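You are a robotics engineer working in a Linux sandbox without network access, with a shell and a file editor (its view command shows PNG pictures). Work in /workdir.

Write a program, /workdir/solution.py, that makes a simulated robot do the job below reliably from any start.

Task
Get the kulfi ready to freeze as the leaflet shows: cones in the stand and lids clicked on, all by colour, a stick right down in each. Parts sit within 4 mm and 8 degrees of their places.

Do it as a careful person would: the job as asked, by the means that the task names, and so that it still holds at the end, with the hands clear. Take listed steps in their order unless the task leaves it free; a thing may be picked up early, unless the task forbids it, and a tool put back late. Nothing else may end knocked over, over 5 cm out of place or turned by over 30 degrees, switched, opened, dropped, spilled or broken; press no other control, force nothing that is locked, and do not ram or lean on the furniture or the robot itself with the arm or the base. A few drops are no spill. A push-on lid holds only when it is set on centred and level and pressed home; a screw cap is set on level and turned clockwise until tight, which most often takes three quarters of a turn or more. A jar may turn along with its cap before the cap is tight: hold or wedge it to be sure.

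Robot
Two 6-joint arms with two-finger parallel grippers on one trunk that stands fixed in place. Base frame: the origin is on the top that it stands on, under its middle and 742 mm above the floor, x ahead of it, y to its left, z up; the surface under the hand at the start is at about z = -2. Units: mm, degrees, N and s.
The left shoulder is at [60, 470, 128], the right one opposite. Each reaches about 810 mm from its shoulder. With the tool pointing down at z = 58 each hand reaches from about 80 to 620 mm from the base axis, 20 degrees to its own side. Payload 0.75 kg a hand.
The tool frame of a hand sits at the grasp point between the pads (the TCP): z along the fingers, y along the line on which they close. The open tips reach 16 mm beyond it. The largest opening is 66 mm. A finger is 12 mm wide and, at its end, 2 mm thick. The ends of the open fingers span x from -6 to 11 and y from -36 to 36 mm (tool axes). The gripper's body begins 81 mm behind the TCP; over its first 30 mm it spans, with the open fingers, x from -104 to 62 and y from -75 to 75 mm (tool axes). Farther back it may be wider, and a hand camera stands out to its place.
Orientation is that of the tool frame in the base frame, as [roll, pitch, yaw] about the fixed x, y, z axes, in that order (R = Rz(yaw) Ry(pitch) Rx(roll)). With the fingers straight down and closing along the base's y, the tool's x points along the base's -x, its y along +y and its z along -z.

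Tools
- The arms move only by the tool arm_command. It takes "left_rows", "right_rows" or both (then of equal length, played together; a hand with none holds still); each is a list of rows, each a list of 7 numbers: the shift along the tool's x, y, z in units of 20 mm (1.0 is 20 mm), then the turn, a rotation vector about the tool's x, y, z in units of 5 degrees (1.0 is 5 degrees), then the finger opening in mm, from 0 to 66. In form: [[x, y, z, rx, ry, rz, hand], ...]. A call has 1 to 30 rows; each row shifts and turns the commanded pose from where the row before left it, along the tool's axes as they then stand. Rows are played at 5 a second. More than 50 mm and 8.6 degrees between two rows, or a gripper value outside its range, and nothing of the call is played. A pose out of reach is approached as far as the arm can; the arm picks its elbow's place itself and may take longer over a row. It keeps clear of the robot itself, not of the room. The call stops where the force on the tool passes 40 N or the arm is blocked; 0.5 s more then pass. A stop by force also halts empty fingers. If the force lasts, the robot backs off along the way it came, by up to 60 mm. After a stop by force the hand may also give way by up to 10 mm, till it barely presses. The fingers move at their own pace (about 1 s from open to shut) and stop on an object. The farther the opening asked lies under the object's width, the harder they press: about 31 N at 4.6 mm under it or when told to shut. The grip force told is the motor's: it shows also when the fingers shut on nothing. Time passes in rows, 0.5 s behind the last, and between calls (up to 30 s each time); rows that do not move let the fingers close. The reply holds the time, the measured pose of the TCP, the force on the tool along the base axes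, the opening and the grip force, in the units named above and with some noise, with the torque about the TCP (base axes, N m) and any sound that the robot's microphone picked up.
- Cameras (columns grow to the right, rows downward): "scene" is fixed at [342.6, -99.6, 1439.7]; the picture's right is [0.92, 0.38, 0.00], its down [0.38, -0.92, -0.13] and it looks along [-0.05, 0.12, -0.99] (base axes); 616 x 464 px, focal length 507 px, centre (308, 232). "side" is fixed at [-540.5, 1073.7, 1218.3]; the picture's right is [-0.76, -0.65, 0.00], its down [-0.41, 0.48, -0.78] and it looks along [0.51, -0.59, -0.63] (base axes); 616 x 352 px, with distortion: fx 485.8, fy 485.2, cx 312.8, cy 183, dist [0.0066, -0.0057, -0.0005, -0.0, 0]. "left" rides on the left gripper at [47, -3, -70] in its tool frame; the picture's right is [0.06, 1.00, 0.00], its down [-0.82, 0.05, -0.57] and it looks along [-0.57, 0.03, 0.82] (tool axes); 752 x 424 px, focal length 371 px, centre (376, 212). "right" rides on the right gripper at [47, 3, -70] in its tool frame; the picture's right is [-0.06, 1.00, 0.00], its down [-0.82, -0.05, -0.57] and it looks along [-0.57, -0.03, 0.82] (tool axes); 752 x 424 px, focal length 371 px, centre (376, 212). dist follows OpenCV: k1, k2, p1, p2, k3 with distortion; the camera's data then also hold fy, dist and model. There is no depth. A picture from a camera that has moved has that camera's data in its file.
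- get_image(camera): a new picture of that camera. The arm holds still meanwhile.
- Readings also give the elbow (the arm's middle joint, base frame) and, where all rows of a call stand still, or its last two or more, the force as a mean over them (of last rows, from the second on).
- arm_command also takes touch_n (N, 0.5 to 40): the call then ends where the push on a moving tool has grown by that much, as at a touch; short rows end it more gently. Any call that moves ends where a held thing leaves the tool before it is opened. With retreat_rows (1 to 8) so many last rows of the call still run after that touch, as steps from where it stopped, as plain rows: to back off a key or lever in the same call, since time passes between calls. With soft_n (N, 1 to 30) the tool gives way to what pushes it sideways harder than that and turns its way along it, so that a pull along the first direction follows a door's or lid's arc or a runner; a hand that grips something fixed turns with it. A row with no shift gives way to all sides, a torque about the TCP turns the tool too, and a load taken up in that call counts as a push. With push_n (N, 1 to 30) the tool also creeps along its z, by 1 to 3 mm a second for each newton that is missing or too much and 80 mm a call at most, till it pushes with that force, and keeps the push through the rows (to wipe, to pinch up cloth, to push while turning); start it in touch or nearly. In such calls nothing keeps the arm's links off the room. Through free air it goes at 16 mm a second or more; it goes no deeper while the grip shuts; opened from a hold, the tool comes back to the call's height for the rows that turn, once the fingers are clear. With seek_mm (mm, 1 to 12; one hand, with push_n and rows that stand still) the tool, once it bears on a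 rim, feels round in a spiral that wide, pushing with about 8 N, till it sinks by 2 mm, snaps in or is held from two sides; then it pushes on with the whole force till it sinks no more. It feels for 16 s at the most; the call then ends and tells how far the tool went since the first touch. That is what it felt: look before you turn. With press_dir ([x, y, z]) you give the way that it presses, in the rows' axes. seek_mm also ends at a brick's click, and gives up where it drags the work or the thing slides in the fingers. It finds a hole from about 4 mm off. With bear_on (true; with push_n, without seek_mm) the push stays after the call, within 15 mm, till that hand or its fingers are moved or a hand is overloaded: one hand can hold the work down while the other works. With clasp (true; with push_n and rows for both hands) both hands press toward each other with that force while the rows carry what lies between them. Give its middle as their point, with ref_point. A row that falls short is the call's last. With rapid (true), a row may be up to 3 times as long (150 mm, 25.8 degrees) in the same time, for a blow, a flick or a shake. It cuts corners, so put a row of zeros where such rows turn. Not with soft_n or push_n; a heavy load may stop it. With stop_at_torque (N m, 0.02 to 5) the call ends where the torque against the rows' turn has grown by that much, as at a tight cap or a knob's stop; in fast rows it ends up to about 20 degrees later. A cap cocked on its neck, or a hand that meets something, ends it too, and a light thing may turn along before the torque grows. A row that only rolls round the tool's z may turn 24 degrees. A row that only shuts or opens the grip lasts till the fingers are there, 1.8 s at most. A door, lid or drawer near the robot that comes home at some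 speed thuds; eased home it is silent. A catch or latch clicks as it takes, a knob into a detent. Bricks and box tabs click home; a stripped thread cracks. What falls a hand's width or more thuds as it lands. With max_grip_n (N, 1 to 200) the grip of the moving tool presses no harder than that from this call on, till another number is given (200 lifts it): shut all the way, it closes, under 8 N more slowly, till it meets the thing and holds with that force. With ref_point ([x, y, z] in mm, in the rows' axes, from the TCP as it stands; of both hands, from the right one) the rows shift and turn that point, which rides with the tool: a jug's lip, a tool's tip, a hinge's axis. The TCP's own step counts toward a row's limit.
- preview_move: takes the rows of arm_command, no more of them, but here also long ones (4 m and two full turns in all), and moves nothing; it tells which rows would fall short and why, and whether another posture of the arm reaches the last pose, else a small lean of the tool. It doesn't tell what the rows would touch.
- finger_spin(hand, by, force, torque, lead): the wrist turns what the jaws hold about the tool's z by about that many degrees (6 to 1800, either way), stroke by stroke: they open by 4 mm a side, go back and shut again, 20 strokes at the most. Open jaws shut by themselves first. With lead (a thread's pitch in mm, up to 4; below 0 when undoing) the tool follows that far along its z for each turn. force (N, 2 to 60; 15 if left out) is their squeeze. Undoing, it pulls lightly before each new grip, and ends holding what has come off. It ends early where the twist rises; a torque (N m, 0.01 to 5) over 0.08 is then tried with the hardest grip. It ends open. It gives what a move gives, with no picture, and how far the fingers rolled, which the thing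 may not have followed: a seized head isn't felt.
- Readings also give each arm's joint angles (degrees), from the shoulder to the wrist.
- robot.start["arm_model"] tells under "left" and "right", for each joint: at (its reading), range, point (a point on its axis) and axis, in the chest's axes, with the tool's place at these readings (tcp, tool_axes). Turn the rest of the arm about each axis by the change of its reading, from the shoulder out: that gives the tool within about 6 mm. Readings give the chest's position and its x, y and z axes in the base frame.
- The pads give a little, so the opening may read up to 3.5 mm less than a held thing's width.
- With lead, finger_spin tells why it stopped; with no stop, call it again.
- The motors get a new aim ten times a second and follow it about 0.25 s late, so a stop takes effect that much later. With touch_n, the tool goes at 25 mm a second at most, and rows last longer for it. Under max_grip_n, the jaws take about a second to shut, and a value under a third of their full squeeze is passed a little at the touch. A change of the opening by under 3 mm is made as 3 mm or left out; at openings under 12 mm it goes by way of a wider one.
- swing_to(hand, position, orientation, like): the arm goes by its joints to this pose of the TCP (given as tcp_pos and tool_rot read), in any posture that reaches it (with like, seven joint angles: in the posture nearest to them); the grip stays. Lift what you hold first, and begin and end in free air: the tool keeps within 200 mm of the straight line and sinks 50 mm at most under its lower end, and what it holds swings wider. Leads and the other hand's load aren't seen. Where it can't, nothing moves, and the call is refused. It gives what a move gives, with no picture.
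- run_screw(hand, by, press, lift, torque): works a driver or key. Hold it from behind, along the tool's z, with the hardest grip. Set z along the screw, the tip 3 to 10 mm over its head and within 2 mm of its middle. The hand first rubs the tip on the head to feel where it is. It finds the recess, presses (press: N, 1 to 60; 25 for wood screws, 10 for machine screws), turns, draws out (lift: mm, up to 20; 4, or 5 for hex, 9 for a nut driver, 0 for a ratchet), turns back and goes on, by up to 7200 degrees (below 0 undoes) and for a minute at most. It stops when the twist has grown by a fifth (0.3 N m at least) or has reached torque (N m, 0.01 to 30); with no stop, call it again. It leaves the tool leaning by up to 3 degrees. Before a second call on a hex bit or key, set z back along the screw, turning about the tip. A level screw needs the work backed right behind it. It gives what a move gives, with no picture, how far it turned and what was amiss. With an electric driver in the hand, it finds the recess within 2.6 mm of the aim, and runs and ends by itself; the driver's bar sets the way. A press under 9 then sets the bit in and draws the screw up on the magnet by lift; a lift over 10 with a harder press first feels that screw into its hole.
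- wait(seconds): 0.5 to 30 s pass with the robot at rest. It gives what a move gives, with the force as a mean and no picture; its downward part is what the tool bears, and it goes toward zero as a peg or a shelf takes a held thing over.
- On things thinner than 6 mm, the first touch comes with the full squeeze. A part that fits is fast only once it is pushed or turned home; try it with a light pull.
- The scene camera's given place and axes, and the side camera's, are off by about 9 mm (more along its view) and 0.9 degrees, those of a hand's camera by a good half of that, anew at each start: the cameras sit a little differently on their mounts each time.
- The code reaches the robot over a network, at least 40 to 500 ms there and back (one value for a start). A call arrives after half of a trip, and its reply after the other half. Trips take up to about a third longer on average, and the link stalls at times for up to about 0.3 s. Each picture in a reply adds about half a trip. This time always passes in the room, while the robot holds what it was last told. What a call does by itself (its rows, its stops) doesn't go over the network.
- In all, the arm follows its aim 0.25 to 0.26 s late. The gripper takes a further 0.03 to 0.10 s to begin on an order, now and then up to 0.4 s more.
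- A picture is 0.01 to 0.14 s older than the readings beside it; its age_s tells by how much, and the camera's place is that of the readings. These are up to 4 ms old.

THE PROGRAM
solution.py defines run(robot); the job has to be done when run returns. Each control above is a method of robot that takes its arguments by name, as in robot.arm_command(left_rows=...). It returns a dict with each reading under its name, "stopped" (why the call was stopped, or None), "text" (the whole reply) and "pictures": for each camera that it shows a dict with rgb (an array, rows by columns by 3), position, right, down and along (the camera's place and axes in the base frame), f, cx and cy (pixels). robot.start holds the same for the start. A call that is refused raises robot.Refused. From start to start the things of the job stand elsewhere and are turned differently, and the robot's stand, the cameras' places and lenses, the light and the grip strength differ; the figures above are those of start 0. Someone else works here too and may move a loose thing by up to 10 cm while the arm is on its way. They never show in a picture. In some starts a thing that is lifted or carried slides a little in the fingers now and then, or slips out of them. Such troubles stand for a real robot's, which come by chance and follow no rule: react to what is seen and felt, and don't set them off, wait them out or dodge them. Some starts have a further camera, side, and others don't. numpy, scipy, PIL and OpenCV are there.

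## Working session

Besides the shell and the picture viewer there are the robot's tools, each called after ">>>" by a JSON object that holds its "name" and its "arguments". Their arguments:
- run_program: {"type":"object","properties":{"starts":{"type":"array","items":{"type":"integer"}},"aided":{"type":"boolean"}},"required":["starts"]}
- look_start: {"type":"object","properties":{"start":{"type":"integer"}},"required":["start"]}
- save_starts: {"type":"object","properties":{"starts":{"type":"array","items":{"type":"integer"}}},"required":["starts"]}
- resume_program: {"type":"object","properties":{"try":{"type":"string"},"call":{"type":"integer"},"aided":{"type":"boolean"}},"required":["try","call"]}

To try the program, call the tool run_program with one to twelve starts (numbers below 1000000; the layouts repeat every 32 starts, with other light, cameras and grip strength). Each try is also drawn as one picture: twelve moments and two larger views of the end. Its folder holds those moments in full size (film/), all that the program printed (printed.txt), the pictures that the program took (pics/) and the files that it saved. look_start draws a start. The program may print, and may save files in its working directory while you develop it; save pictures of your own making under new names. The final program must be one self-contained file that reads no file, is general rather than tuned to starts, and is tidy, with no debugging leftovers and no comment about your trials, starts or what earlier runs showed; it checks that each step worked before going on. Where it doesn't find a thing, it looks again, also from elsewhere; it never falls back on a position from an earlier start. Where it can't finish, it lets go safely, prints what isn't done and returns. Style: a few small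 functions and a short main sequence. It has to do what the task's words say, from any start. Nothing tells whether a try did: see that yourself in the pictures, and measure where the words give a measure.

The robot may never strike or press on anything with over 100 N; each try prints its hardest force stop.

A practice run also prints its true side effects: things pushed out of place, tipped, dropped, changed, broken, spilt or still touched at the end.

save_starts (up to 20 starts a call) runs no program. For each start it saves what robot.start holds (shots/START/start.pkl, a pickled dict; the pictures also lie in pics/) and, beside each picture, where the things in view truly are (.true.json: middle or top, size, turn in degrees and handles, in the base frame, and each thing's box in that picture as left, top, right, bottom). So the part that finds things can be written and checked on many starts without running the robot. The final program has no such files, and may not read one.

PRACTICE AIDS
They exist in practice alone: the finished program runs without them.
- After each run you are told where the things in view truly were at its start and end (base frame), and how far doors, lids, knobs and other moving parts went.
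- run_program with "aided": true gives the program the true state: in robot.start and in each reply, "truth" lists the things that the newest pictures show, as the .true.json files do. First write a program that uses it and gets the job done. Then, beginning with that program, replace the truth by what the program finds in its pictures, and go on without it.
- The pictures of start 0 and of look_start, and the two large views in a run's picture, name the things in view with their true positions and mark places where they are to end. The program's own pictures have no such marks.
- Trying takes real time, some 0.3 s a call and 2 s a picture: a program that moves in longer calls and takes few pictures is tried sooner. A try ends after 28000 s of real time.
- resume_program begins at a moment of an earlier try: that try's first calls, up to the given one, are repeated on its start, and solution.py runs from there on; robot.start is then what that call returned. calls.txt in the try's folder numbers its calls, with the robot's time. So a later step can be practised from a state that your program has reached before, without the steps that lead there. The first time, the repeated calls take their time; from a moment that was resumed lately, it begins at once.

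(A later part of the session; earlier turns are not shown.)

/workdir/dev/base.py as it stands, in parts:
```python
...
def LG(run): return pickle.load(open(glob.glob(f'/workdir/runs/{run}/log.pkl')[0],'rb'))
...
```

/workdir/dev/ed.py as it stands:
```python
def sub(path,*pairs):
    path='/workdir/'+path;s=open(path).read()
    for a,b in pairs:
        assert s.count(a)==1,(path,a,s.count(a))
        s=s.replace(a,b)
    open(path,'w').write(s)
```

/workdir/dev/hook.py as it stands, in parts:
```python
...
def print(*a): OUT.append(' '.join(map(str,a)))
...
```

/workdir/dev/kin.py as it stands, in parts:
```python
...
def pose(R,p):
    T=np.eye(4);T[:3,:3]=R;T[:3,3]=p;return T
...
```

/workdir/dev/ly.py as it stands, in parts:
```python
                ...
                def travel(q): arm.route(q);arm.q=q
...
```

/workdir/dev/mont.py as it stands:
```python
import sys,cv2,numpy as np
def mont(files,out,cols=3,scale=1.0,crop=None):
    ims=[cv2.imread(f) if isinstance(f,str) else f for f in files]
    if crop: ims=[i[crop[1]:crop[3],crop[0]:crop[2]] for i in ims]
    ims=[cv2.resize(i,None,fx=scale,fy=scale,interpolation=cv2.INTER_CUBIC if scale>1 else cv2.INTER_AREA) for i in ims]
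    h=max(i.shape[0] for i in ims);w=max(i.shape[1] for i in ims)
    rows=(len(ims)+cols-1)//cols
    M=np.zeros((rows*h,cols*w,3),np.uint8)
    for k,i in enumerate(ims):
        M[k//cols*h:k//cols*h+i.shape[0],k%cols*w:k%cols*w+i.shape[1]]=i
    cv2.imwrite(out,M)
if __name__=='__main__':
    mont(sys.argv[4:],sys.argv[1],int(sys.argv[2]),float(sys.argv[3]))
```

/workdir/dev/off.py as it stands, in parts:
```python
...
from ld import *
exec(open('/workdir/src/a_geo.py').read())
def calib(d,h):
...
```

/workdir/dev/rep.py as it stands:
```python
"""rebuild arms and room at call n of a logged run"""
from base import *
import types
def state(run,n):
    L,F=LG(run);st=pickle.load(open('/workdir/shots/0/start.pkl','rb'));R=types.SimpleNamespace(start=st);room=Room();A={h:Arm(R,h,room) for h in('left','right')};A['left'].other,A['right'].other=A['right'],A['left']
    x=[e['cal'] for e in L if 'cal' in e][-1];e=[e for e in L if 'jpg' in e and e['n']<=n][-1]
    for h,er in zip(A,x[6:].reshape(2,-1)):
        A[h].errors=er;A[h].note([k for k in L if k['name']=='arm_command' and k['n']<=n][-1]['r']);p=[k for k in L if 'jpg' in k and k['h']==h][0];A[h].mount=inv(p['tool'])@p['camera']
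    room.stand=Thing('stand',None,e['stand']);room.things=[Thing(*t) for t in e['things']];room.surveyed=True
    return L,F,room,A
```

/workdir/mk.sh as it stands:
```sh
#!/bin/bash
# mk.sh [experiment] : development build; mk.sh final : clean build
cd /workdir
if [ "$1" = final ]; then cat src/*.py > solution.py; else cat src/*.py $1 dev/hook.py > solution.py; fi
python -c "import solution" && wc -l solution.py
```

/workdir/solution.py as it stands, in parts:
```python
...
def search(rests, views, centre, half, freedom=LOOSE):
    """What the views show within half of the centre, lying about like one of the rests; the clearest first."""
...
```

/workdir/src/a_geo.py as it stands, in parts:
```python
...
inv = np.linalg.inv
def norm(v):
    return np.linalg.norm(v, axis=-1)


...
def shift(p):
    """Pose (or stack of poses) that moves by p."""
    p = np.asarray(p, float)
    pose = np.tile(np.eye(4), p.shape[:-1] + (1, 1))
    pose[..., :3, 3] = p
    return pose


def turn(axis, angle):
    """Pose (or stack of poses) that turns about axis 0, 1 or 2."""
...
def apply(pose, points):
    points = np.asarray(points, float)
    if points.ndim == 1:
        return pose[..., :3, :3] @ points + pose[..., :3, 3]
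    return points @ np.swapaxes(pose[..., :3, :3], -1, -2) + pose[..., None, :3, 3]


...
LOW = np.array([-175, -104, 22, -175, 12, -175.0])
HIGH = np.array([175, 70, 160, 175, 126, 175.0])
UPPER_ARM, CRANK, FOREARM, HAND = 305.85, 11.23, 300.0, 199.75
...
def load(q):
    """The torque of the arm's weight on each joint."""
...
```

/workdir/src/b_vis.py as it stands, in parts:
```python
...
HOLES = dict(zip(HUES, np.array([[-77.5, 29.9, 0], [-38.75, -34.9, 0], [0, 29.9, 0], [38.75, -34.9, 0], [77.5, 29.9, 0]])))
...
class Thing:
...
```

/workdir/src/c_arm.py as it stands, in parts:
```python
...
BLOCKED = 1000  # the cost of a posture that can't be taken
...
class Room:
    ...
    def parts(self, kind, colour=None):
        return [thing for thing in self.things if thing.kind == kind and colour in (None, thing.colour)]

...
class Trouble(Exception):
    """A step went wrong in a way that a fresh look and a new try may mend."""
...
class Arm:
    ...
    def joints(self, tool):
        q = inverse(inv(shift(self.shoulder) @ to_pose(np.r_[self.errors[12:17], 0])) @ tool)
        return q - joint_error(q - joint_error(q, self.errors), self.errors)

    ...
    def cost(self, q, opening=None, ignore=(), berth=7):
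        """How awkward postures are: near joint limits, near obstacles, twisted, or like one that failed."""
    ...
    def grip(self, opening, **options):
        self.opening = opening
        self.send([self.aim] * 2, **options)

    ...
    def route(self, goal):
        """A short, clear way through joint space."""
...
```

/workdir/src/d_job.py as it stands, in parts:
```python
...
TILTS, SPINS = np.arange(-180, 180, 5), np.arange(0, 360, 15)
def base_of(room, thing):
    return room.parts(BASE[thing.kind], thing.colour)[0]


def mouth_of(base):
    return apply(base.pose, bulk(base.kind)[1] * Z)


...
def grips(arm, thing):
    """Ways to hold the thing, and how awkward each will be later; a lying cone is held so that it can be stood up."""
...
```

```bash
cd /workdir/dev && cat > /tmp/a.py <<'E'
import sys;sys.path.insert(0,'/workdir/dev')
from base import *
for f in sorted(glob.glob('/workdir/runs/01[5-9]_*/out.txt')):
    if 'out of reach' not in open(f).read(): continue
    run=f.split('/')[-2];L,F=LG(run)
    for i,e in enumerate(L):
        t=e['r']['text']
        if 'out of reach' in t:
            print(run,e['n'],e.get('where',[])[-4:-1],[l[:230] for l in t.split('\n') if 'out of reach' in l],'q',e['q'].round(),'aim',e['aims'][-1].round(),'min',e['aims'].min(0).round(),'max',e['aims'].max(0).round(),e['tool'][:3,3].round())
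E
OMP_NUM_THREADS=1 timeout 550 python /tmp/a.py; grep -A12 "^\[301" ../runs/019_start38/out.txt | cut -c1-150
```

```text
018_start7 1624 ['scan', 'travel', 'travel'] ['right hand out of reach, approached as far as the arm can: row 5 (row 5: joint 5 at its end (1 is at the shoulder); short by 9.0 mm and 1.0 degrees)'] q [  63.    7.   76.    3.  126. -114.] aim [ 123.   12.   73.  -10.  116. -142.] min [  58.   -4.   67.  -10.  116. -142.] max [ 123.   13.   83.    4.  126. -111.] [ 190. -196.  278.]
019_start54 661 ['fit_part', 'pick', 'travel'] ['right hand out of reach, approached as far as the arm can: row 4 (row 4: joint 5 at its end (1 is at the shoulder); short by 4.0 mm and 1.0 degrees)'] q [ 71.   2. 103. -31. 125. -92.] aim [   6.  -23.  121.    6.   96. -152.] min [   6.  -23.   80.  -33.   96. -159.] max [ 75.   7. 121.  17. 126. -81.] [ 209. -290.  243.]
[301 826s] cone brown 0 [224. 230.  74.]
   M locate cone [304, 306] 0.88 [ 0.2 -1.3  0.3] z -45.0 lean 0.5
   M pick cone [308] 0.8 [-0.2 -0.5  0.5] z -44.5 lean 0.7 miss[-1.2 -0.8  0.7]
   M line_up ring [315, 317] 0.93 [-0.  -0.1 -0. ] z -0.0 lean 0.1
   M measure_hold cone [319] 0.8 [ 0.2 -0.4 -0.8] z 24.4 lean 1.0
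   E [-66.  46.  38.   0.  68.  -3.] hold [0.  0.  8.9] [-30.5  -1.2] 39.8
     20:1.0,23.3 12:2.3,13.4 6:1.1,7.2 3:0.2,3.4 -10:2.7,-2.2
fit_part: it is caught on its way in
[329 881s] cone brown 0 [ 332. -136.  156.]
   M line_up ring [332, 334] 0.93 [-0.1  0.  -0.2] z -0.2 lean 0.2
   M measure_hold cone [336] 0.85 [-0.2  0.2  0.2] z 24.6 lean 0.6
   E [-69.  49.  31.  12.  73. -27.] hold [ 0.1 -0.   8.6] [-31.   -1.3] 39.8
     20:1.3,17.9 12:0.7,14.0 6:1.9,-0.0 3:0.7,5.5 2:0.8,4.8 2:0.2,4.7 -10:2.4,-9.5 -25:2.3,-20.4
```

```bash
cd /workdir/dev && python - <<'E'
from ed import sub
sub('src/a_geo.py',("175, 126, 175.0","175, 124, 175.0"))
E
cat > /tmp/a.py <<'E'
import sys;sys.path.insert(0,'/workdir/dev')
from rep import *
L,F,room,A=state('019_start38',150);st=room.stand.pose.copy();rings=room.parts('ring');P=[r.pose.copy() for r in rings];room.things=list(rings)
for h,kind,d,c in [('left','cone',np.array([.5,-1,0]),'orange')]:
  arm=A[h];arm.other.q=np.array([-10*arm.other.side,-12,75,0,90,0.]);arm.width=66
  for s in (0,10,20,30,40,50):
    room.stand.pose=shift(d*s)@st
    for r,p in zip(rings,P): r.pose=shift(d*s)@p
    t=Thing(kind,c,shift([300,300,0]));tools,cost=grips(arm,t);m=mouth_of(base_of(room,t));print(m.round(),round(norm((m-arm.shoulder)[:2])),round(cost.min()),TILTS[cost.argmin()//len(SPINS)])
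import json
LAY=json.load(open('layouts.json'));R=[]
for k,T in LAY.items():
    for t in T:
        if t['name']=='kulfi stand':
            H=apply(shift([*t['centre'][:2],0])@turn(2,t['yaw']),np.array([*HOLES.values()]));R.append((t['centre'][0],t['centre'][1],norm(H-[60,470,0]).max(),norm(H-[60,-470,0]).max()))
R=np.array(R);print(np.sort(R,0)[[0,1,len(R)//2,-3,-2,-1]].round())
E
OMP_NUM_THREADS=1 timeout 550 python /tmp/a.py
cp x5.py x7.py; cat >> x7.py <<'E'
_pick=pick
DROPPED=set()
def pick(arm,t):
    _pick(arm,t)
    rng=np.random.default_rng(int(arm.room.stand.pose[0,3]*10)+len(DROPPED)+sum(map(ord,t.colour)))
    if t.colour not in DROPPED and len(DROPPED)<3 and rng.random()<0.65:
        DROPPED.add(t.colour)
        if rng.random()<0.5:
            goals=shift(mouth_of(base_of(arm.room,t))+70*Z)@turn(2,np.arange(0,360,5))@inv(arm.hold);q=arm.joints(goals);c=arm.cost(q)+norm(q-arm.q)/40
            if c.min()<BLOCKED: arm.travel(arm.route(q[c.argmin()])[rng.integers(5,41)])
        print('   DROP',t.colour,t.pose[:3,3].round());arm.grip(arm.width+5);arm.grip(0);raise Trouble('dropped for a test')
_persist=persist
def persist(step,arm,*w):
    if step is fit_part and w[0].kind!='cone': w[0].done=True;return True
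    return _persist(step,arm,*w)
E
cd .. && ./mk.sh dev/x7.py
```

```text
[ 397. -172.   49.] 725 64 -50
[ 402. -182.   49.] 736 69 -55
[ 407. -192.   49.] 747 77 -55
[ 412. -202.   49.] 758 108 -55
[ 417. -212.   49.] 769 302 -10
[ 422. -222.   49.] 781 302 -10
[[ 268. -122.  568.  471.]
 [ 271. -112.  579.  492.]
 [ 314.  -44.  644.  571.]
 [ 365.   21.  701.  633.]
 [ 373.   23.  718.  636.]
 [ 390.   28.  721.  660.]]
1210 solution.py
```

>>> {"name": "run_program", "arguments": {"starts": [1,2,3,5,11,12,13,15,19,21,26,30], "aided": true}}

```text
start 1: the program ran to its end; ended at 1124 s after 430 calls; force stops 0; side effects: none; picture: runs/020_start1/film.png
truly, at the start (base frame, mm): kulfi stand middle [276.0, 23.0, 21.0], turned -94.0 degrees; blue kulfi cone middle [395.0, 386.0, 47.0], turned -86.0 degrees; kulfi stick middle [233.0, -350.0, 72.0], turned -80.0 degrees; green kulfi cone middle [144.0, 338.0, 37.0], turned 0.0 degrees; kulfi stick middle [283.0, -341.0, 72.0], turned -80.0 degrees; orange kulfi cone middle [444.0, 221.0, 47.0], turned 82.0 degrees; kulfi stick middle [332.0, -333.0, 72.0], turned -80.0 degrees; pink kulfi cone middle [320.0, 316.0, 47.0], turned -86.0 degrees; kulfi stick middle [381.0, -325.0, 72.0], turned -80.0 degrees; brown kulfi cone middle [200.0, 206.0, 47.0], turned -7.0 degrees; kulfi stick middle [431.0, -316.0, 72.0], turned -80.0 degrees; blue kulfi lid middle [165.0, -215.0, 14.0], turned 61.0 degrees; green kulfi lid middle [364.0, -252.0, 15.0], turned -80.0 degrees; orange kulfi lid middle [418.0, -146.0, 15.0], turned -169.0 degrees; pink kulfi lid middle [275.0, -266.0, 15.0], turned -80.0 degrees; brown kulfi lid middle [307.0, -185.0, 15.0], turned -80.0 degrees
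truly, at the end (base frame, mm): kulfi stand middle [276.0, 23.0, 21.0], turned -94.0 degrees; blue kulfi cone middle [311.0, 100.0, 44.0], turned -106.0 degrees; kulfi stick middle [233.0, -350.0, 72.0], turned -80.0 degrees; green kulfi cone middle [305.0, 20.0, 44.0], turned -92.0 degrees; kulfi stick middle [283.0, -341.0, 72.0], turned -80.0 degrees; orange kulfi cone middle [301.0, -57.0, 44.0], turned 157.0 degrees; kulfi stick middle [332.0, -333.0, 72.0], turned -80.0 degrees; pink kulfi cone middle [244.0, 65.0, 44.0], turned -123.0 degrees; kulfi stick middle [381.0, -325.0, 72.0], turned -80.0 degrees; brown kulfi cone middle [238.0, -14.0, 44.0], turned -9.0 degrees; kulfi stick middle [431.0, -316.0, 72.0], turned -80.0 degrees; blue kulfi lid middle [165.0, -215.0, 14.0], turned 61.0 degrees; green kulfi lid middle [364.0, -252.0, 15.0], turned -80.0 degrees; orange kulfi lid middle [418.0, -146.0, 15.0], turned -169.0 degrees; pink kulfi lid middle [275.0, -266.0, 15.0], turned -80.0 degrees; brown kulfi lid middle [307.0, -185.0, 15.0], turned -80.0 degrees
The kulfi is ready to freeze.
[430 1124s] cpu 281 real 2062

start 2: the program ran to its end; ended at 1259 s after 532 calls; force stops 0; side effects: none; picture: runs/020_start2/film.png
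truly, at the start (base frame, mm): kulfi stand middle [303.0, -16.0, 20.0], turned -110.0 degrees; blue kulfi cone middle [453.0, 279.0, 45.0], turned -79.0 degrees; kulfi stick middle [204.0, -362.0, 70.0], turned -97.0 degrees; green kulfi cone middle [232.0, 422.0, 35.0], turned 78.0 degrees; kulfi stick middle [253.0, -368.0, 70.0], turned -97.0 degrees; orange kulfi cone middle [445.0, 204.0, 45.0], turned -95.0 degrees; kulfi stick middle [303.0, -374.0, 70.0], turned -97.0 degrees; pink kulfi cone middle [345.0, 240.0, 45.0], turned -32.0 degrees; kulfi stick middle [352.0, -380.0, 70.0], turned -97.0 degrees; brown kulfi cone middle [182.0, 203.0, 35.0], turned -170.0 degrees; kulfi stick middle [402.0, -386.0, 70.0], turned -97.0 degrees; blue kulfi lid middle [127.0, -212.0, 4.0], turned 70.0 degrees; green kulfi lid middle [357.0, -305.0, 14.0], turned -97.0 degrees; orange kulfi lid middle [413.0, -207.0, 14.0], turned 98.0 degrees; pink kulfi lid middle [261.0, -324.0, 14.0], turned 84.0 degrees; brown kulfi lid middle [321.0, -225.0, 14.0], turned -97.0 degrees
truly, at the end (base frame, mm): kulfi stand middle [303.0, -16.0, 20.0], turned -110.0 degrees; blue kulfi cone middle [357.0, 46.0, 42.0], turned -83.0 degrees; kulfi stick middle [204.0, -362.0, 70.0], turned -97.0 degrees; green kulfi cone middle [331.0, -26.0, 42.0], turned -126.0 degrees; kulfi stick middle [253.0, -368.0, 70.0], turned -97.0 degrees; orange kulfi cone middle [305.0, -99.0, 42.0], turned -31.0 degrees; kulfi stick middle [303.0, -374.0, 70.0], turned -97.0 degrees; pink kulfi cone middle [282.0, 33.0, 42.0], turned -52.0 degrees; kulfi stick middle [352.0, -380.0, 70.0], turned -97.0 degrees; brown kulfi cone middle [257.0, -42.0, 42.0], turned -176.0 degrees; kulfi stick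 middle [402.0, -386.0, 70.0], turned -97.0 degrees; blue kulfi lid middle [127.0, -212.0, 4.0], turned 70.0 degrees; green kulfi lid middle [357.0, -305.0, 14.0], turned -97.0 degrees; orange kulfi lid middle [413.0, -207.0, 14.0], turned 98.0 degrees; pink kulfi lid middle [261.0, -324.0, 14.0], turned 84.0 degrees; brown kulfi lid middle [321.0, -225.0, 14.0], turned -97.0 degrees
The kulfi is ready to freeze.
[532 1258s] cpu 305 real 2305

start 3: the program ran to its end; ended at 1305 s after 506 calls; force stops 0; side effects: none; picture: runs/020_start3/film.png
truly, at the start (base frame, mm): kulfi stand middle [345.0, -22.0, 17.0], turned -107.0 degrees; blue kulfi cone middle [485.0, 367.0, 7.0], turned -52.0 degrees; kulfi stick middle [270.0, -412.0, 68.0], turned -84.0 degrees; green kulfi cone middle [192.0, 379.0, 43.0], turned -110.0 degrees; kulfi stick middle [320.0, -407.0, 68.0], turned -84.0 degrees; orange kulfi cone middle [398.0, 162.0, 43.0], turned -107.0 degrees; kulfi stick middle [369.0, -402.0, 68.0], turned -84.0 degrees; pink kulfi cone middle [311.0, 275.0, 43.0], turned -84.0 degrees; kulfi stick middle [419.0, -397.0, 68.0], turned -84.0 degrees; brown kulfi cone middle [250.0, 168.0, 43.0], turned -46.0 degrees; kulfi stick middle [469.0, -392.0, 68.0], turned -84.0 degrees; blue kulfi lid middle [244.0, -256.0, 11.0], turned -25.0 degrees; green kulfi lid middle [407.0, -323.0, 11.0], turned -84.0 degrees; orange kulfi lid middle [460.0, -220.0, 11.0], turned -115.0 degrees; pink kulfi lid middle [317.0, -332.0, 11.0], turned -84.0 degrees; brown kulfi lid middle [354.0, -223.0, 11.0], turned 129.0 degrees
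truly, at the end (base frame, mm): kulfi stand middle [345.0, -22.0, 17.0], turned -107.0 degrees; blue kulfi cone middle [396.0, 44.0, 40.0], turned -177.0 degrees; kulfi stick middle [270.0, -412.0, 68.0], turned -84.0 degrees; green kulfi cone middle [373.0, -30.0, 40.0], turned 63.0 degrees; kulfi stick middle [320.0, -407.0, 68.0], turned -84.0 degrees; orange kulfi cone middle [351.0, -105.0, 40.0], turned -51.0 degrees; kulfi stick middle [369.0, -402.0, 68.0], turned -84.0 degrees; pink kulfi cone middle [323.0, 26.0, 40.0], turned -114.0 degrees; kulfi stick middle [419.0, -397.0, 68.0], turned -84.0 degrees; brown kulfi cone middle [300.0, -48.0, 40.0], turned 73.0 degrees; kulfi stick middle [469.0, -392.0, 68.0], turned -84.0 degrees; blue kulfi lid middle [244.0, -256.0, 11.0], turned -25.0 degrees; green kulfi lid middle [407.0, -323.0, 11.0], turned -84.0 degrees; orange kulfi lid middle [460.0, -220.0, 11.0], turned -115.0 degrees; pink kulfi lid middle [317.0, -332.0, 11.0], turned -84.0 degrees; brown kulfi lid middle [354.0, -223.0, 11.0], turned 129.0 degrees
The kulfi is ready to freeze.
[506 1305s] cpu 271 real 2201

start 5: the program ran to its end; ended at 1537 s after 566 calls; force stops 0; side effects: none; picture: runs/020_start5/film.png
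truly, at the start (base frame, mm): kulfi stand middle [307.0, -92.0, 26.0], turned 169.0 degrees; blue kulfi cone middle [447.0, 310.0, 52.0], turned -91.0 degrees; kulfi stick middle [249.0, -425.0, 77.0], turned -85.0 degrees; green kulfi cone middle [188.0, 299.0, 42.0], turned -46.0 degrees; kulfi stick middle [299.0, -421.0, 77.0], turned -85.0 degrees; orange kulfi cone middle [425.0, 72.0, 16.0], turned 177.0 degrees; kulfi stick middle [349.0, -416.0, 77.0], turned -85.0 degrees; pink kulfi cone middle [366.0, 247.0, 52.0], turned -91.0 degrees; kulfi stick middle [398.0, -412.0, 77.0], turned -85.0 degrees; brown kulfi cone middle [244.0, 207.0, 52.0], turned 35.0 degrees; kulfi stick middle [448.0, -407.0, 77.0], turned -85.0 degrees; blue kulfi lid middle [169.0, -320.0, 10.0], turned 34.0 degrees; green kulfi lid middle [392.0, -363.0, 20.0], turned 72.0 degrees; orange kulfi lid middle [421.0, -232.0, 20.0], turned 84.0 degrees; pink kulfi lid middle [297.0, -346.0, 20.0], turned -85.0 degrees; brown kulfi lid middle [335.0, -267.0, 20.0], turned -85.0 degrees
truly, at the end (base frame, mm): kulfi stand middle [307.0, -92.0, 26.0], turned 169.0 degrees; blue kulfi cone middle [377.0, -137.0, 49.0], turned -48.0 degrees; kulfi stick middle [249.0, -425.0, 77.0], turned -85.0 degrees; green kulfi cone middle [302.0, -121.0, 49.0], turned -156.0 degrees; kulfi stick middle [299.0, -421.0, 77.0], turned -85.0 degrees; orange kulfi cone middle [226.0, -106.0, 49.0], turned -76.0 degrees; kulfi stick middle [349.0, -416.0, 77.0], turned -85.0 degrees; pink kulfi cone middle [353.0, -66.0, 49.0], turned 138.0 degrees; kulfi stick middle [398.0, -412.0, 77.0], turned -85.0 degrees; brown kulfi cone middle [276.0, -50.0, 49.0], turned -101.0 degrees; kulfi stick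 middle [448.0, -407.0, 77.0], turned -85.0 degrees; blue kulfi lid middle [169.0, -320.0, 10.0], turned 34.0 degrees; green kulfi lid middle [392.0, -363.0, 20.0], turned 72.0 degrees; orange kulfi lid middle [421.0, -232.0, 20.0], turned 84.0 degrees; pink kulfi lid middle [297.0, -346.0, 20.0], turned -85.0 degrees; brown kulfi lid middle [335.0, -267.0, 20.0], turned -85.0 degrees
The kulfi is ready to freeze.
[566 1537s] cpu 525 real 2703

start 11: the program ran to its end; ended at 1316 s after 521 calls; force stops 0; side effects: none; picture: runs/020_start11/film.png
truly, at the start (base frame, mm): kulfi stand middle [308.0, -58.0, 18.0], turned 2.0 degrees; blue kulfi cone middle [433.0, 329.0, 43.0], turned -43.0 degrees; kulfi stick middle [265.0, -405.0, 68.0], turned -85.0 degrees; green kulfi cone middle [128.0, 240.0, 8.0], turned -86.0 degrees; kulfi stick middle [314.0, -400.0, 68.0], turned -85.0 degrees; orange kulfi cone middle [413.0, 154.0, 43.0], turned -138.0 degrees; kulfi stick middle [364.0, -395.0, 68.0], turned -85.0 degrees; pink kulfi cone middle [311.0, 260.0, 43.0], turned -87.0 degrees; kulfi stick middle [414.0, -391.0, 68.0], turned -85.0 degrees; brown kulfi cone middle [236.0, 155.0, 43.0], turned -18.0 degrees; kulfi stick middle [464.0, -386.0, 68.0], turned -85.0 degrees; blue kulfi lid middle [223.0, -251.0, 12.0], turned 4.0 degrees; green kulfi lid middle [402.0, -316.0, 12.0], turned -85.0 degrees; orange kulfi lid middle [439.0, -237.0, 12.0], turned -85.0 degrees; pink kulfi lid middle [312.0, -325.0, 12.0], turned -85.0 degrees; brown kulfi lid middle [344.0, -185.0, 9.0], turned 43.0 degrees
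truly, at the end (base frame, mm): kulfi stand middle [308.0, -58.0, 18.0], turned 2.0 degrees; blue kulfi cone middle [229.0, -30.0, 40.0], turned -124.0 degrees; kulfi stick middle [265.0, -405.0, 68.0], turned -85.0 degrees; green kulfi cone middle [306.0, -28.0, 40.0], turned -176.0 degrees; kulfi stick middle [314.0, -400.0, 68.0], turned -85.0 degrees; orange kulfi cone middle [384.0, -24.0, 40.0], turned -160.0 degrees; kulfi stick middle [364.0, -395.0, 68.0], turned -85.0 degrees; pink kulfi cone middle [271.0, -95.0, 40.0], turned 22.0 degrees; kulfi stick middle [414.0, -391.0, 68.0], turned -85.0 degrees; brown kulfi cone middle [348.0, -90.0, 40.0], turned 0.0 degrees; kulfi stick middle [464.0, -386.0, 68.0], turned -85.0 degrees; blue kulfi lid middle [223.0, -251.0, 12.0], turned 4.0 degrees; green kulfi lid middle [402.0, -316.0, 12.0], turned -85.0 degrees; orange kulfi lid middle [439.0, -237.0, 12.0], turned -85.0 degrees; pink kulfi lid middle [312.0, -325.0, 12.0], turned -85.0 degrees; brown kulfi lid middle [344.0, -185.0, 9.0], turned 43.0 degrees
The kulfi is ready to freeze.
[521 1316s] cpu 294 real 2268

start 12: the program ran to its end; ended at 1252 s after 518 calls; force stops 0; side effects: none; picture: runs/020_start12/film.png
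truly, at the start (base frame, mm): kulfi stand middle [317.0, 13.0, 22.0], turned -92.0 degrees; blue kulfi cone middle [403.0, 332.0, 47.0], turned -131.0 degrees; kulfi stick middle [236.0, -377.0, 72.0], turned -88.0 degrees; green kulfi cone middle [206.0, 390.0, 47.0], turned -10.0 degrees; kulfi stick middle [286.0, -375.0, 72.0], turned -88.0 degrees; orange kulfi cone middle [397.0, 210.0, 47.0], turned 35.0 degrees; kulfi stick middle [336.0, -373.0, 72.0], turned -88.0 degrees; pink kulfi cone middle [298.0, 246.0, 47.0], turned -34.0 degrees; kulfi stick middle [386.0, -372.0, 72.0], turned -88.0 degrees; brown kulfi cone middle [142.0, 150.0, 37.0], turned 135.0 degrees; kulfi stick middle [436.0, -370.0, 72.0], turned -88.0 degrees; blue kulfi lid middle [184.0, -275.0, 13.0], turned 31.0 degrees; green kulfi lid middle [380.0, -316.0, 16.0], turned -103.0 degrees; orange kulfi lid middle [427.0, -201.0, 16.0], turned -137.0 degrees; pink kulfi lid middle [289.0, -300.0, 16.0], turned -88.0 degrees; brown kulfi lid middle [331.0, -174.0, 16.0], turned 19.0 degrees
truly, at the end (base frame, mm): kulfi stand middle [317.0, 13.0, 22.0], turned -92.0 degrees; blue kulfi cone middle [349.0, 91.0, 44.0], turned -163.0 degrees; kulfi stick middle [236.0, -377.0, 72.0], turned -88.0 degrees; green kulfi cone middle [347.0, 13.0, 44.0], turned -153.0 degrees; kulfi stick middle [286.0, -375.0, 72.0], turned -88.0 degrees; orange kulfi cone middle [345.0, -65.0, 44.0], turned 10.0 degrees; kulfi stick middle [336.0, -373.0, 72.0], turned -88.0 degrees; pink kulfi cone middle [284.0, 54.0, 44.0], turned -159.0 degrees; kulfi stick middle [386.0, -372.0, 72.0], turned -88.0 degrees; brown kulfi cone middle [282.0, -26.0, 44.0], turned 145.0 degrees; kulfi stick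 middle [436.0, -370.0, 72.0], turned -88.0 degrees; blue kulfi lid middle [184.0, -275.0, 13.0], turned 31.0 degrees; green kulfi lid middle [380.0, -316.0, 16.0], turned -103.0 degrees; orange kulfi lid middle [427.0, -201.0, 16.0], turned -137.0 degrees; pink kulfi lid middle [289.0, -300.0, 16.0], turned -88.0 degrees; brown kulfi lid middle [331.0, -174.0, 16.0], turned 19.0 degrees
The kulfi is ready to freeze.
[518 1252s] cpu 294 real 2176

start 13: the program ran to its end; ended at 1347 s after 505 calls; force stops 0; side effects: none; picture: runs/020_start13/film.png
truly, at the start (base frame, mm): kulfi stand middle [282.0, -43.0, 22.0], turned -43.0 degrees; blue kulfi cone middle [404.0, 414.0, 11.0], turned 180.0 degrees; kulfi stick middle [220.0, -424.0, 72.0], turned -92.0 degrees; green kulfi cone middle [159.0, 338.0, 37.0], turned 117.0 degrees; kulfi stick middle [270.0, -426.0, 72.0], turned -92.0 degrees; orange kulfi cone middle [412.0, 134.0, 47.0], turned -86.0 degrees; kulfi stick middle [320.0, -428.0, 72.0], turned -92.0 degrees; pink kulfi cone middle [321.0, 259.0, 47.0], turned -96.0 degrees; kulfi stick middle [370.0, -430.0, 72.0], turned -92.0 degrees; brown kulfi cone middle [210.0, 234.0, 47.0], turned 47.0 degrees; kulfi stick middle [420.0, -433.0, 72.0], turned -92.0 degrees; blue kulfi lid middle [208.0, -301.0, 16.0], turned -17.0 degrees; green kulfi lid middle [368.0, -355.0, 16.0], turned -92.0 degrees; orange kulfi lid middle [416.0, -282.0, 16.0], turned -92.0 degrees; pink kulfi lid middle [278.0, -352.0, 16.0], turned -92.0 degrees; brown kulfi lid middle [321.0, -267.0, 16.0], turned 26.0 degrees
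truly, at the end (base frame, mm): kulfi stand middle [282.0, -43.0, 22.0], turned -43.0 degrees; blue kulfi cone middle [245.0, 31.0, 44.0], turned 21.0 degrees; kulfi stick middle [220.0, -424.0, 72.0], turned -92.0 degrees; green kulfi cone middle [302.0, -22.0, 44.0], turned -126.0 degrees; kulfi stick middle [270.0, -426.0, 72.0], turned -92.0 degrees; orange kulfi cone middle [360.0, -75.0, 44.0], turned 143.0 degrees; kulfi stick middle [320.0, -428.0, 72.0], turned -92.0 degrees; pink kulfi cone middle [229.0, -43.0, 44.0], turned -137.0 degrees; kulfi stick middle [370.0, -430.0, 72.0], turned -92.0 degrees; brown kulfi cone middle [286.0, -95.0, 44.0], turned 124.0 degrees; kulfi stick middle [420.0, -433.0, 72.0], turned -92.0 degrees; blue kulfi lid middle [208.0, -301.0, 16.0], turned -17.0 degrees; green kulfi lid middle [368.0, -355.0, 16.0], turned -92.0 degrees; orange kulfi lid middle [416.0, -282.0, 16.0], turned -92.0 degrees; pink kulfi lid middle [278.0, -352.0, 16.0], turned -92.0 degrees; brown kulfi lid middle [321.0, -267.0, 16.0], turned 26.0 degrees
The kulfi is ready to freeze.
[505 1347s] cpu 293 real 2298

start 15: the program ran to its end; ended at 1556 s after 662 calls; force stops 0; side effects: none; picture: runs/020_start15/film.png
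truly, at the start (base frame, mm): kulfi stand middle [321.0, -49.0, 19.0], turned -91.0 degrees; blue kulfi cone middle [427.0, 309.0, 45.0], turned -31.0 degrees; kulfi stick middle [281.0, -410.0, 70.0], turned -90.0 degrees; green kulfi cone middle [223.0, 342.0, 45.0], turned 71.0 degrees; kulfi stick middle [331.0, -410.0, 70.0], turned -90.0 degrees; orange kulfi cone middle [445.0, 245.0, 45.0], turned -113.0 degrees; kulfi stick middle [381.0, -409.0, 70.0], turned -90.0 degrees; pink kulfi cone middle [334.0, 254.0, 45.0], turned -79.0 degrees; kulfi stick middle [431.0, -409.0, 70.0], turned -90.0 degrees; brown kulfi cone middle [285.0, 130.0, 45.0], turned 98.0 degrees; kulfi stick middle [481.0, -409.0, 70.0], turned -90.0 degrees; blue kulfi lid middle [231.0, -317.0, 11.0], turned -137.0 degrees; green kulfi lid middle [422.0, -351.0, 13.0], turned 34.0 degrees; orange kulfi lid middle [470.0, -197.0, 10.0], turned 117.0 degrees; pink kulfi lid middle [336.0, -335.0, 13.0], turned -90.0 degrees; brown kulfi lid middle [379.0, -226.0, 13.0], turned 56.0 degrees
truly, at the end (base frame, mm): kulfi stand middle [321.0, -49.0, 19.0], turned -91.0 degrees; blue kulfi cone middle [353.0, 28.0, 42.0], turned -96.0 degrees; kulfi stick middle [281.0, -410.0, 70.0], turned -90.0 degrees; green kulfi cone middle [350.0, -50.0, 42.0], turned -95.0 degrees; kulfi stick middle [331.0, -410.0, 70.0], turned -90.0 degrees; orange kulfi cone middle [349.0, -128.0, 42.0], turned -156.0 degrees; kulfi stick middle [381.0, -409.0, 70.0], turned -90.0 degrees; pink kulfi cone middle [286.0, -11.0, 42.0], turned -136.0 degrees; kulfi stick middle [431.0, -409.0, 70.0], turned -90.0 degrees; brown kulfi cone middle [285.0, -87.0, 42.0], turned -51.0 degrees; kulfi stick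 middle [481.0, -408.0, 70.0], turned -90.0 degrees; blue kulfi lid middle [231.0, -317.0, 11.0], turned -137.0 degrees; green kulfi lid middle [422.0, -351.0, 13.0], turned 34.0 degrees; orange kulfi lid middle [473.0, -203.0, 12.0], turned 120.0 degrees; pink kulfi lid middle [336.0, -335.0, 13.0], turned -90.0 degrees; brown kulfi lid middle [379.0, -226.0, 13.0], turned 56.0 degrees
The kulfi is ready to freeze.
[662 1556s] cpu 332 real 2462

start 19: the program ran to its end; ended at 1671 s after 600 calls; force stops 0; side effects: none; picture: runs/020_start19/film.png
truly, at the start (base frame, mm): kulfi stand middle [296.0, -85.0, 22.0], turned 155.0 degrees; blue kulfi cone middle [500.0, 405.0, 11.0], turned 132.0 degrees; kulfi stick middle [229.0, -432.0, 72.0], turned -89.0 degrees; green kulfi cone middle [230.0, 265.0, 47.0], turned 58.0 degrees; kulfi stick middle [279.0, -431.0, 72.0], turned -89.0 degrees; orange kulfi cone middle [423.0, 38.0, 11.0], turned 0.0 degrees; kulfi stick middle [329.0, -431.0, 72.0], turned -89.0 degrees; pink kulfi cone middle [365.0, 208.0, 47.0], turned -86.0 degrees; kulfi stick middle [379.0, -430.0, 72.0], turned -89.0 degrees; brown kulfi cone middle [291.0, 92.0, 47.0], turned 50.0 degrees; kulfi stick middle [429.0, -430.0, 72.0], turned -89.0 degrees; blue kulfi lid middle [190.0, -327.0, 16.0], turned -76.0 degrees; green kulfi lid middle [373.0, -355.0, 16.0], turned -89.0 degrees; orange kulfi lid middle [442.0, -254.0, 16.0], turned -122.0 degrees; pink kulfi lid middle [283.0, -356.0, 16.0], turned -89.0 degrees; brown kulfi lid middle [327.0, -281.0, 16.0], turned -89.0 degrees
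truly, at the end (base frame, mm): kulfi stand middle [296.0, -85.0, 22.0], turned 155.0 degrees; blue kulfi cone middle [355.0, -144.0, 44.0], turned -4.0 degrees; kulfi stick middle [229.0, -432.0, 72.0], turned -89.0 degrees; green kulfi cone middle [283.0, -112.0, 44.0], turned 42.0 degrees; kulfi stick middle [279.0, -431.0, 72.0], turned -89.0 degrees; orange kulfi cone middle [212.0, -79.0, 44.0], turned -19.0 degrees; kulfi stick middle [329.0, -431.0, 72.0], turned -89.0 degrees; pink kulfi cone middle [346.0, -70.0, 44.0], turned -75.0 degrees; kulfi stick middle [379.0, -430.0, 72.0], turned -89.0 degrees; brown kulfi cone middle [275.0, -36.0, 44.0], turned 38.0 degrees; kulfi stick middle [429.0, -430.0, 72.0], turned -89.0 degrees; blue kulfi lid middle [190.0, -327.0, 16.0], turned -76.0 degrees; green kulfi lid middle [373.0, -355.0, 16.0], turned -89.0 degrees; orange kulfi lid middle [442.0, -254.0, 16.0], turned -122.0 degrees; pink kulfi lid middle [283.0, -356.0, 16.0], turned -89.0 degrees; brown kulfi lid middle [327.0, -281.0, 16.0], turned -89.0 degrees
The kulfi is ready to freeze.
[600 1671s] cpu 300 real 2597

start 21: the program ran to its end; ended at 1252 s after 523 calls; force stops 0; side effects: none; picture: runs/020_start21/film.png
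truly, at the start (base frame, mm): kulfi stand middle [283.0, -81.0, 17.0], turned -17.0 degrees; blue kulfi cone middle [456.0, 323.0, 43.0], turned 34.0 degrees; kulfi stick middle [237.0, -418.0, 68.0], turned -90.0 degrees; green kulfi cone middle [225.0, 366.0, 43.0], turned -41.0 degrees; kulfi stick middle [287.0, -418.0, 68.0], turned -90.0 degrees; orange kulfi cone middle [333.0, 75.0, 7.0], turned 121.0 degrees; kulfi stick middle [337.0, -418.0, 68.0], turned -90.0 degrees; pink kulfi cone middle [337.0, 293.0, 43.0], turned 70.0 degrees; kulfi stick middle [387.0, -419.0, 68.0], turned -90.0 degrees; brown kulfi cone middle [186.0, 216.0, 43.0], turned 116.0 degrees; kulfi stick middle [437.0, -419.0, 68.0], turned -90.0 degrees; blue kulfi lid middle [179.0, -277.0, 7.0], turned -55.0 degrees; green kulfi lid middle [384.0, -368.0, 12.0], turned -139.0 degrees; orange kulfi lid middle [467.0, -207.0, 7.0], turned -1.0 degrees; pink kulfi lid middle [292.0, -343.0, 12.0], turned -90.0 degrees; brown kulfi lid middle [333.0, -242.0, 12.0], turned 126.0 degrees
truly, at the end (base frame, mm): kulfi stand middle [283.0, -81.0, 17.0], turned -17.0 degrees; blue kulfi cone middle [217.0, -30.0, 40.0], turned -27.0 degrees; kulfi stick middle [237.0, -418.0, 68.0], turned -90.0 degrees; green kulfi cone middle [292.0, -52.0, 40.0], turned 99.0 degrees; kulfi stick middle [287.0, -418.0, 68.0], turned -90.0 degrees; orange kulfi cone middle [365.0, -74.0, 40.0], turned -88.0 degrees; kulfi stick middle [337.0, -418.0, 68.0], turned -90.0 degrees; pink kulfi cone middle [234.0, -103.0, 40.0], turned 163.0 degrees; kulfi stick middle [387.0, -419.0, 68.0], turned -90.0 degrees; brown kulfi cone middle [310.0, -127.0, 40.0], turned -125.0 degrees; kulfi stick middle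 [437.0, -419.0, 68.0], turned -90.0 degrees; blue kulfi lid middle [179.0, -277.0, 7.0], turned -55.0 degrees; green kulfi lid middle [384.0, -368.0, 12.0], turned -139.0 degrees; orange kulfi lid middle [467.0, -207.0, 7.0], turned -1.0 degrees; pink kulfi lid middle [292.0, -343.0, 12.0], turned -90.0 degrees; brown kulfi lid middle [333.0, -242.0, 12.0], turned 126.0 degrees
The kulfi is ready to freeze.
[523 1252s] cpu 289 real 2141

start 26: the program ran to its end; ended at 1375 s after 554 calls; force stops 0; side effects: none; picture: runs/020_start26/film.png
truly, at the start (base frame, mm): kulfi stand middle [302.0, -45.0, 20.0], turned -90.0 degrees; blue kulfi cone middle [404.0, 268.0, 45.0], turned -44.0 degrees; kulfi stick middle [259.0, -416.0, 70.0], turned -85.0 degrees; green kulfi cone middle [184.0, 247.0, 45.0], turned -49.0 degrees; kulfi stick middle [309.0, -412.0, 70.0], turned -85.0 degrees; orange kulfi cone middle [461.0, 80.0, 10.0], turned 14.0 degrees; kulfi stick middle [359.0, -408.0, 70.0], turned -85.0 degrees; pink kulfi cone middle [316.0, 235.0, 45.0], turned -82.0 degrees; kulfi stick middle [409.0, -404.0, 70.0], turned -85.0 degrees; brown kulfi cone middle [193.0, 186.0, 45.0], turned 9.0 degrees; kulfi stick middle [459.0, -400.0, 70.0], turned -85.0 degrees; blue kulfi lid middle [178.0, -323.0, 4.0], turned -135.0 degrees; green kulfi lid middle [398.0, -330.0, 14.0], turned -85.0 degrees; orange kulfi lid middle [465.0, -242.0, 14.0], turned -27.0 degrees; pink kulfi lid middle [308.0, -337.0, 14.0], turned -85.0 degrees; brown kulfi lid middle [347.0, -259.0, 14.0], turned -85.0 degrees
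truly, at the end (base frame, mm): kulfi stand middle [302.0, -45.0, 20.0], turned -90.0 degrees; blue kulfi cone middle [332.0, 35.0, 42.0], turned -77.0 degrees; kulfi stick middle [259.0, -416.0, 70.0], turned -85.0 degrees; green kulfi cone middle [331.0, -43.0, 42.0], turned -49.0 degrees; kulfi stick middle [309.0, -412.0, 70.0], turned -85.0 degrees; orange kulfi cone middle [333.0, -122.0, 42.0], turned -104.0 degrees; kulfi stick middle [359.0, -408.0, 70.0], turned -85.0 degrees; pink kulfi cone middle [266.0, -6.0, 42.0], turned -110.0 degrees; kulfi stick middle [409.0, -404.0, 70.0], turned -85.0 degrees; brown kulfi cone middle [268.0, -83.0, 42.0], turned -138.0 degrees; kulfi stick middle [459.0, -400.0, 70.0], turned -85.0 degrees; blue kulfi lid middle [178.0, -323.0, 4.0], turned -135.0 degrees; green kulfi lid middle [398.0, -330.0, 14.0], turned -85.0 degrees; orange kulfi lid middle [465.0, -242.0, 14.0], turned -27.0 degrees; pink kulfi lid middle [308.0, -337.0, 14.0], turned -85.0 degrees; brown kulfi lid middle [347.0, -259.0, 14.0], turned -85.0 degrees
The kulfi is ready to freeze.
[554 1375s] cpu 300 real 2272

start 30: the program ran to its end; ended at 1242 s after 517 calls; force stops 0; side effects: none; picture: runs/020_start30/film.png
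truly, at the start (base frame, mm): kulfi stand middle [319.0, -77.0, 18.0], turned -97.0 degrees; blue kulfi cone middle [464.0, 266.0, 33.0], turned 57.0 degrees; kulfi stick middle [228.0, -432.0, 68.0], turned -86.0 degrees; green kulfi cone middle [220.0, 243.0, 43.0], turned 102.0 degrees; kulfi stick middle [278.0, -427.0, 68.0], turned -86.0 degrees; orange kulfi cone middle [428.0, 53.0, 8.0], turned -157.0 degrees; kulfi stick middle [328.0, -424.0, 68.0], turned -86.0 degrees; pink kulfi cone middle [311.0, 149.0, 43.0], turned -94.0 degrees; kulfi stick middle [378.0, -421.0, 68.0], turned -86.0 degrees; brown kulfi cone middle [238.0, 110.0, 43.0], turned 72.0 degrees; kulfi stick middle [427.0, -417.0, 68.0], turned -86.0 degrees; blue kulfi lid middle [197.0, -294.0, 12.0], turned 172.0 degrees; green kulfi lid middle [364.0, -368.0, 12.0], turned 61.0 degrees; orange kulfi lid middle [432.0, -257.0, 12.0], turned 87.0 degrees; pink kulfi lid middle [282.0, -367.0, 12.0], turned 30.0 degrees; brown kulfi lid middle [317.0, -275.0, 12.0], turned -86.0 degrees
truly, at the end (base frame, mm): kulfi stand middle [319.0, -77.0, 18.0], turned -97.0 degrees; blue kulfi cone middle [357.0, -3.0, 40.0], turned 106.0 degrees; kulfi stick middle [228.0, -432.0, 68.0], turned -86.0 degrees; green kulfi cone middle [348.0, -80.0, 40.0], turned -155.0 degrees; kulfi stick middle [278.0, -427.0, 68.0], turned -86.0 degrees; orange kulfi cone middle [339.0, -158.0, 40.0], turned -111.0 degrees; kulfi stick middle [328.0, -424.0, 68.0], turned -86.0 degrees; pink kulfi cone middle [288.0, -34.0, 40.0], turned -108.0 degrees; kulfi stick middle [378.0, -421.0, 68.0], turned -86.0 degrees; brown kulfi cone middle [280.0, -112.0, 40.0], turned 178.0 degrees; kulfi stick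 middle [427.0, -417.0, 68.0], turned -86.0 degrees; blue kulfi lid middle [197.0, -294.0, 12.0], turned 172.0 degrees; green kulfi lid middle [364.0, -368.0, 12.0], turned 61.0 degrees; orange kulfi lid middle [432.0, -257.0, 12.0], turned 87.0 degrees; pink kulfi lid middle [282.0, -367.0, 12.0], turned 30.0 degrees; brown kulfi lid middle [317.0, -275.0, 12.0], turned -86.0 degrees
The kulfi is ready to freeze.
[517 1242s] cpu 264 real 2075
```

```bash
cd /workdir && grep -c DROP runs/020_*/out.txt | tr '\n' ' '; echo; cat runs/020_*/out.txt | grep -E "^\w+:" | sed -E 's/(blue|pink|green|brown|orange) //; s/row [0-9]+//' | sort | uniq -c; for f in runs/020_*/out.txt; do echo -n "$(basename $(dirname $f)): "; grep -E "^\[.*\] cone" $f | awk '{print $4}' | uniq -c | awk '{printf "%s ",$1}'; echo; done
```

```text
runs/020_start1/out.txt:3 runs/020_start11/out.txt:3 runs/020_start12/out.txt:2 runs/020_start13/out.txt:3 runs/020_start15/out.txt:2 runs/020_start19/out.txt:3 runs/020_start2/out.txt:2 runs/020_start21/out.txt:3 runs/020_start26/out.txt:3 runs/020_start3/out.txt:2 runs/020_start30/out.txt:2 runs/020_start5/out.txt:3 
     31 fit_part: dropped for a test
     26 fit_part: it isn't in its place yet
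     37 fit_part: the cone isn't where it should be
      1 fit_part: the grip missed it
      5 fit_part: the left arm fell short: stopped in  (left hand): the held thing left the tool; the commanded pose is now the measured one
020_start1: 3 1 3 3 1 
020_start11: 3 1 4 4 1 
020_start12: 1 1 1 6 4 
020_start13: 4 3 1 1 4 
020_start15: 3 3 1 7 5 
020_start19: 2 5 4 4 1 
020_start2: 5 1 5 1 1 
020_start21: 1 3 4 4 1 
020_start26: 5 3 3 1 1 
020_start3: 3 3 1 1 2 
020_start30: 5 3 1 1 3 
020_start5: 1 3 3 3 3 
```

```bash
cd /workdir/dev && cat > /tmp/a.py <<'E'
import sys;sys.path.insert(0,'/workdir/dev')
from base import *
from collections import Counter
for f in sorted(glob.glob('/workdir/runs/020_*/out.txt')):
    if 'left the tool' not in open(f).read(): continue
    run=f.split('/')[-2];L,F=LG(run);picks=0
    for i,e in enumerate(L):
        w=e.get('where',[])
        if w[-2:]==['pick','grip'] and 'max_grip_n' in e['kw']: picks+=1;p=e
        s=e['r'].get('stopped')
        if s and 'left the tool' in s: print(run,'pick#',picks,(e['tool']-p['tool'])[:3,3].round(),p['r'][e['h']+'_grasp_force'])
C=Counter()
for f in glob.glob('/workdir/runs/01[5-9]_*/out.txt'):
    for l in open(f):
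        if l.startswith('   M pick') and 'miss' in l: C[l.split()[2]]+=1
print(C)
E
OMP_NUM_THREADS=1 timeout 550 python /tmp/a.py; cd ..; ./mk.sh final; python -m pyflakes solution.py 2>&1 | head; python - <<'E'
import re,ast
s=open('/workdir/solution.py').read();t=ast.parse(s)
names=[n.name for n in ast.walk(t) if isinstance(n,(ast.FunctionDef,ast.ClassDef))]+[x.id for n in t.body if isinstance(n,ast.Assign) for x in ast.walk(n.targets[0]) if isinstance(x,ast.Name)]+[a.asname or a.name for n in t.body if isinstance(n,(ast.Import,ast.ImportFrom)) for a in n.names]
print('unused',[n for n in names if len(re.findall(r'\b'+n+r'\b',s))<2])
print([ (i+1,l.strip()[:90]) for i,l in enumerate(s.split('\n')) if re.search(r'print\(|open\(|truth|pickle|debug|trial|earlier',l)])
print('longest',sorted([(n.end_lineno-n.lineno+1,n.name) for n in ast.walk(t) if isinstance(n,ast.FunctionDef)])[-4:],sorted(map(len,s.split('\n')))[-8:])
E
```

```text
020_start15 pick# 1 [-12. -41.  71.] 23.5
020_start15 pick# 3 [-1.  0. 52.] 22.8
020_start15 pick# 7 [  39. -253.  100.] 22.8
020_start2 pick# 7 [-1. -1. 45.] 23.9
020_start30 pick# 9 [ 1. -1. 51.] 32.9
Counter({'cone': 296, 'lid': 249, 'stick': 237})
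1100 solution.py
python3.13: No module named pyflakes
unused ['run', 'X', 'Y']
[(1064, 'print(f"{step.__name__}: {trouble}")'), (1100, 'print("Not done: " + ", ".join(undone) if undone else "The kulfi is ready to freeze.")')]
longest [(19, 'fit'), (19, 'route'), (22, 'outline'), (23, 'survey')] [131, 131, 133, 133, 135, 135, 136, 144]
```

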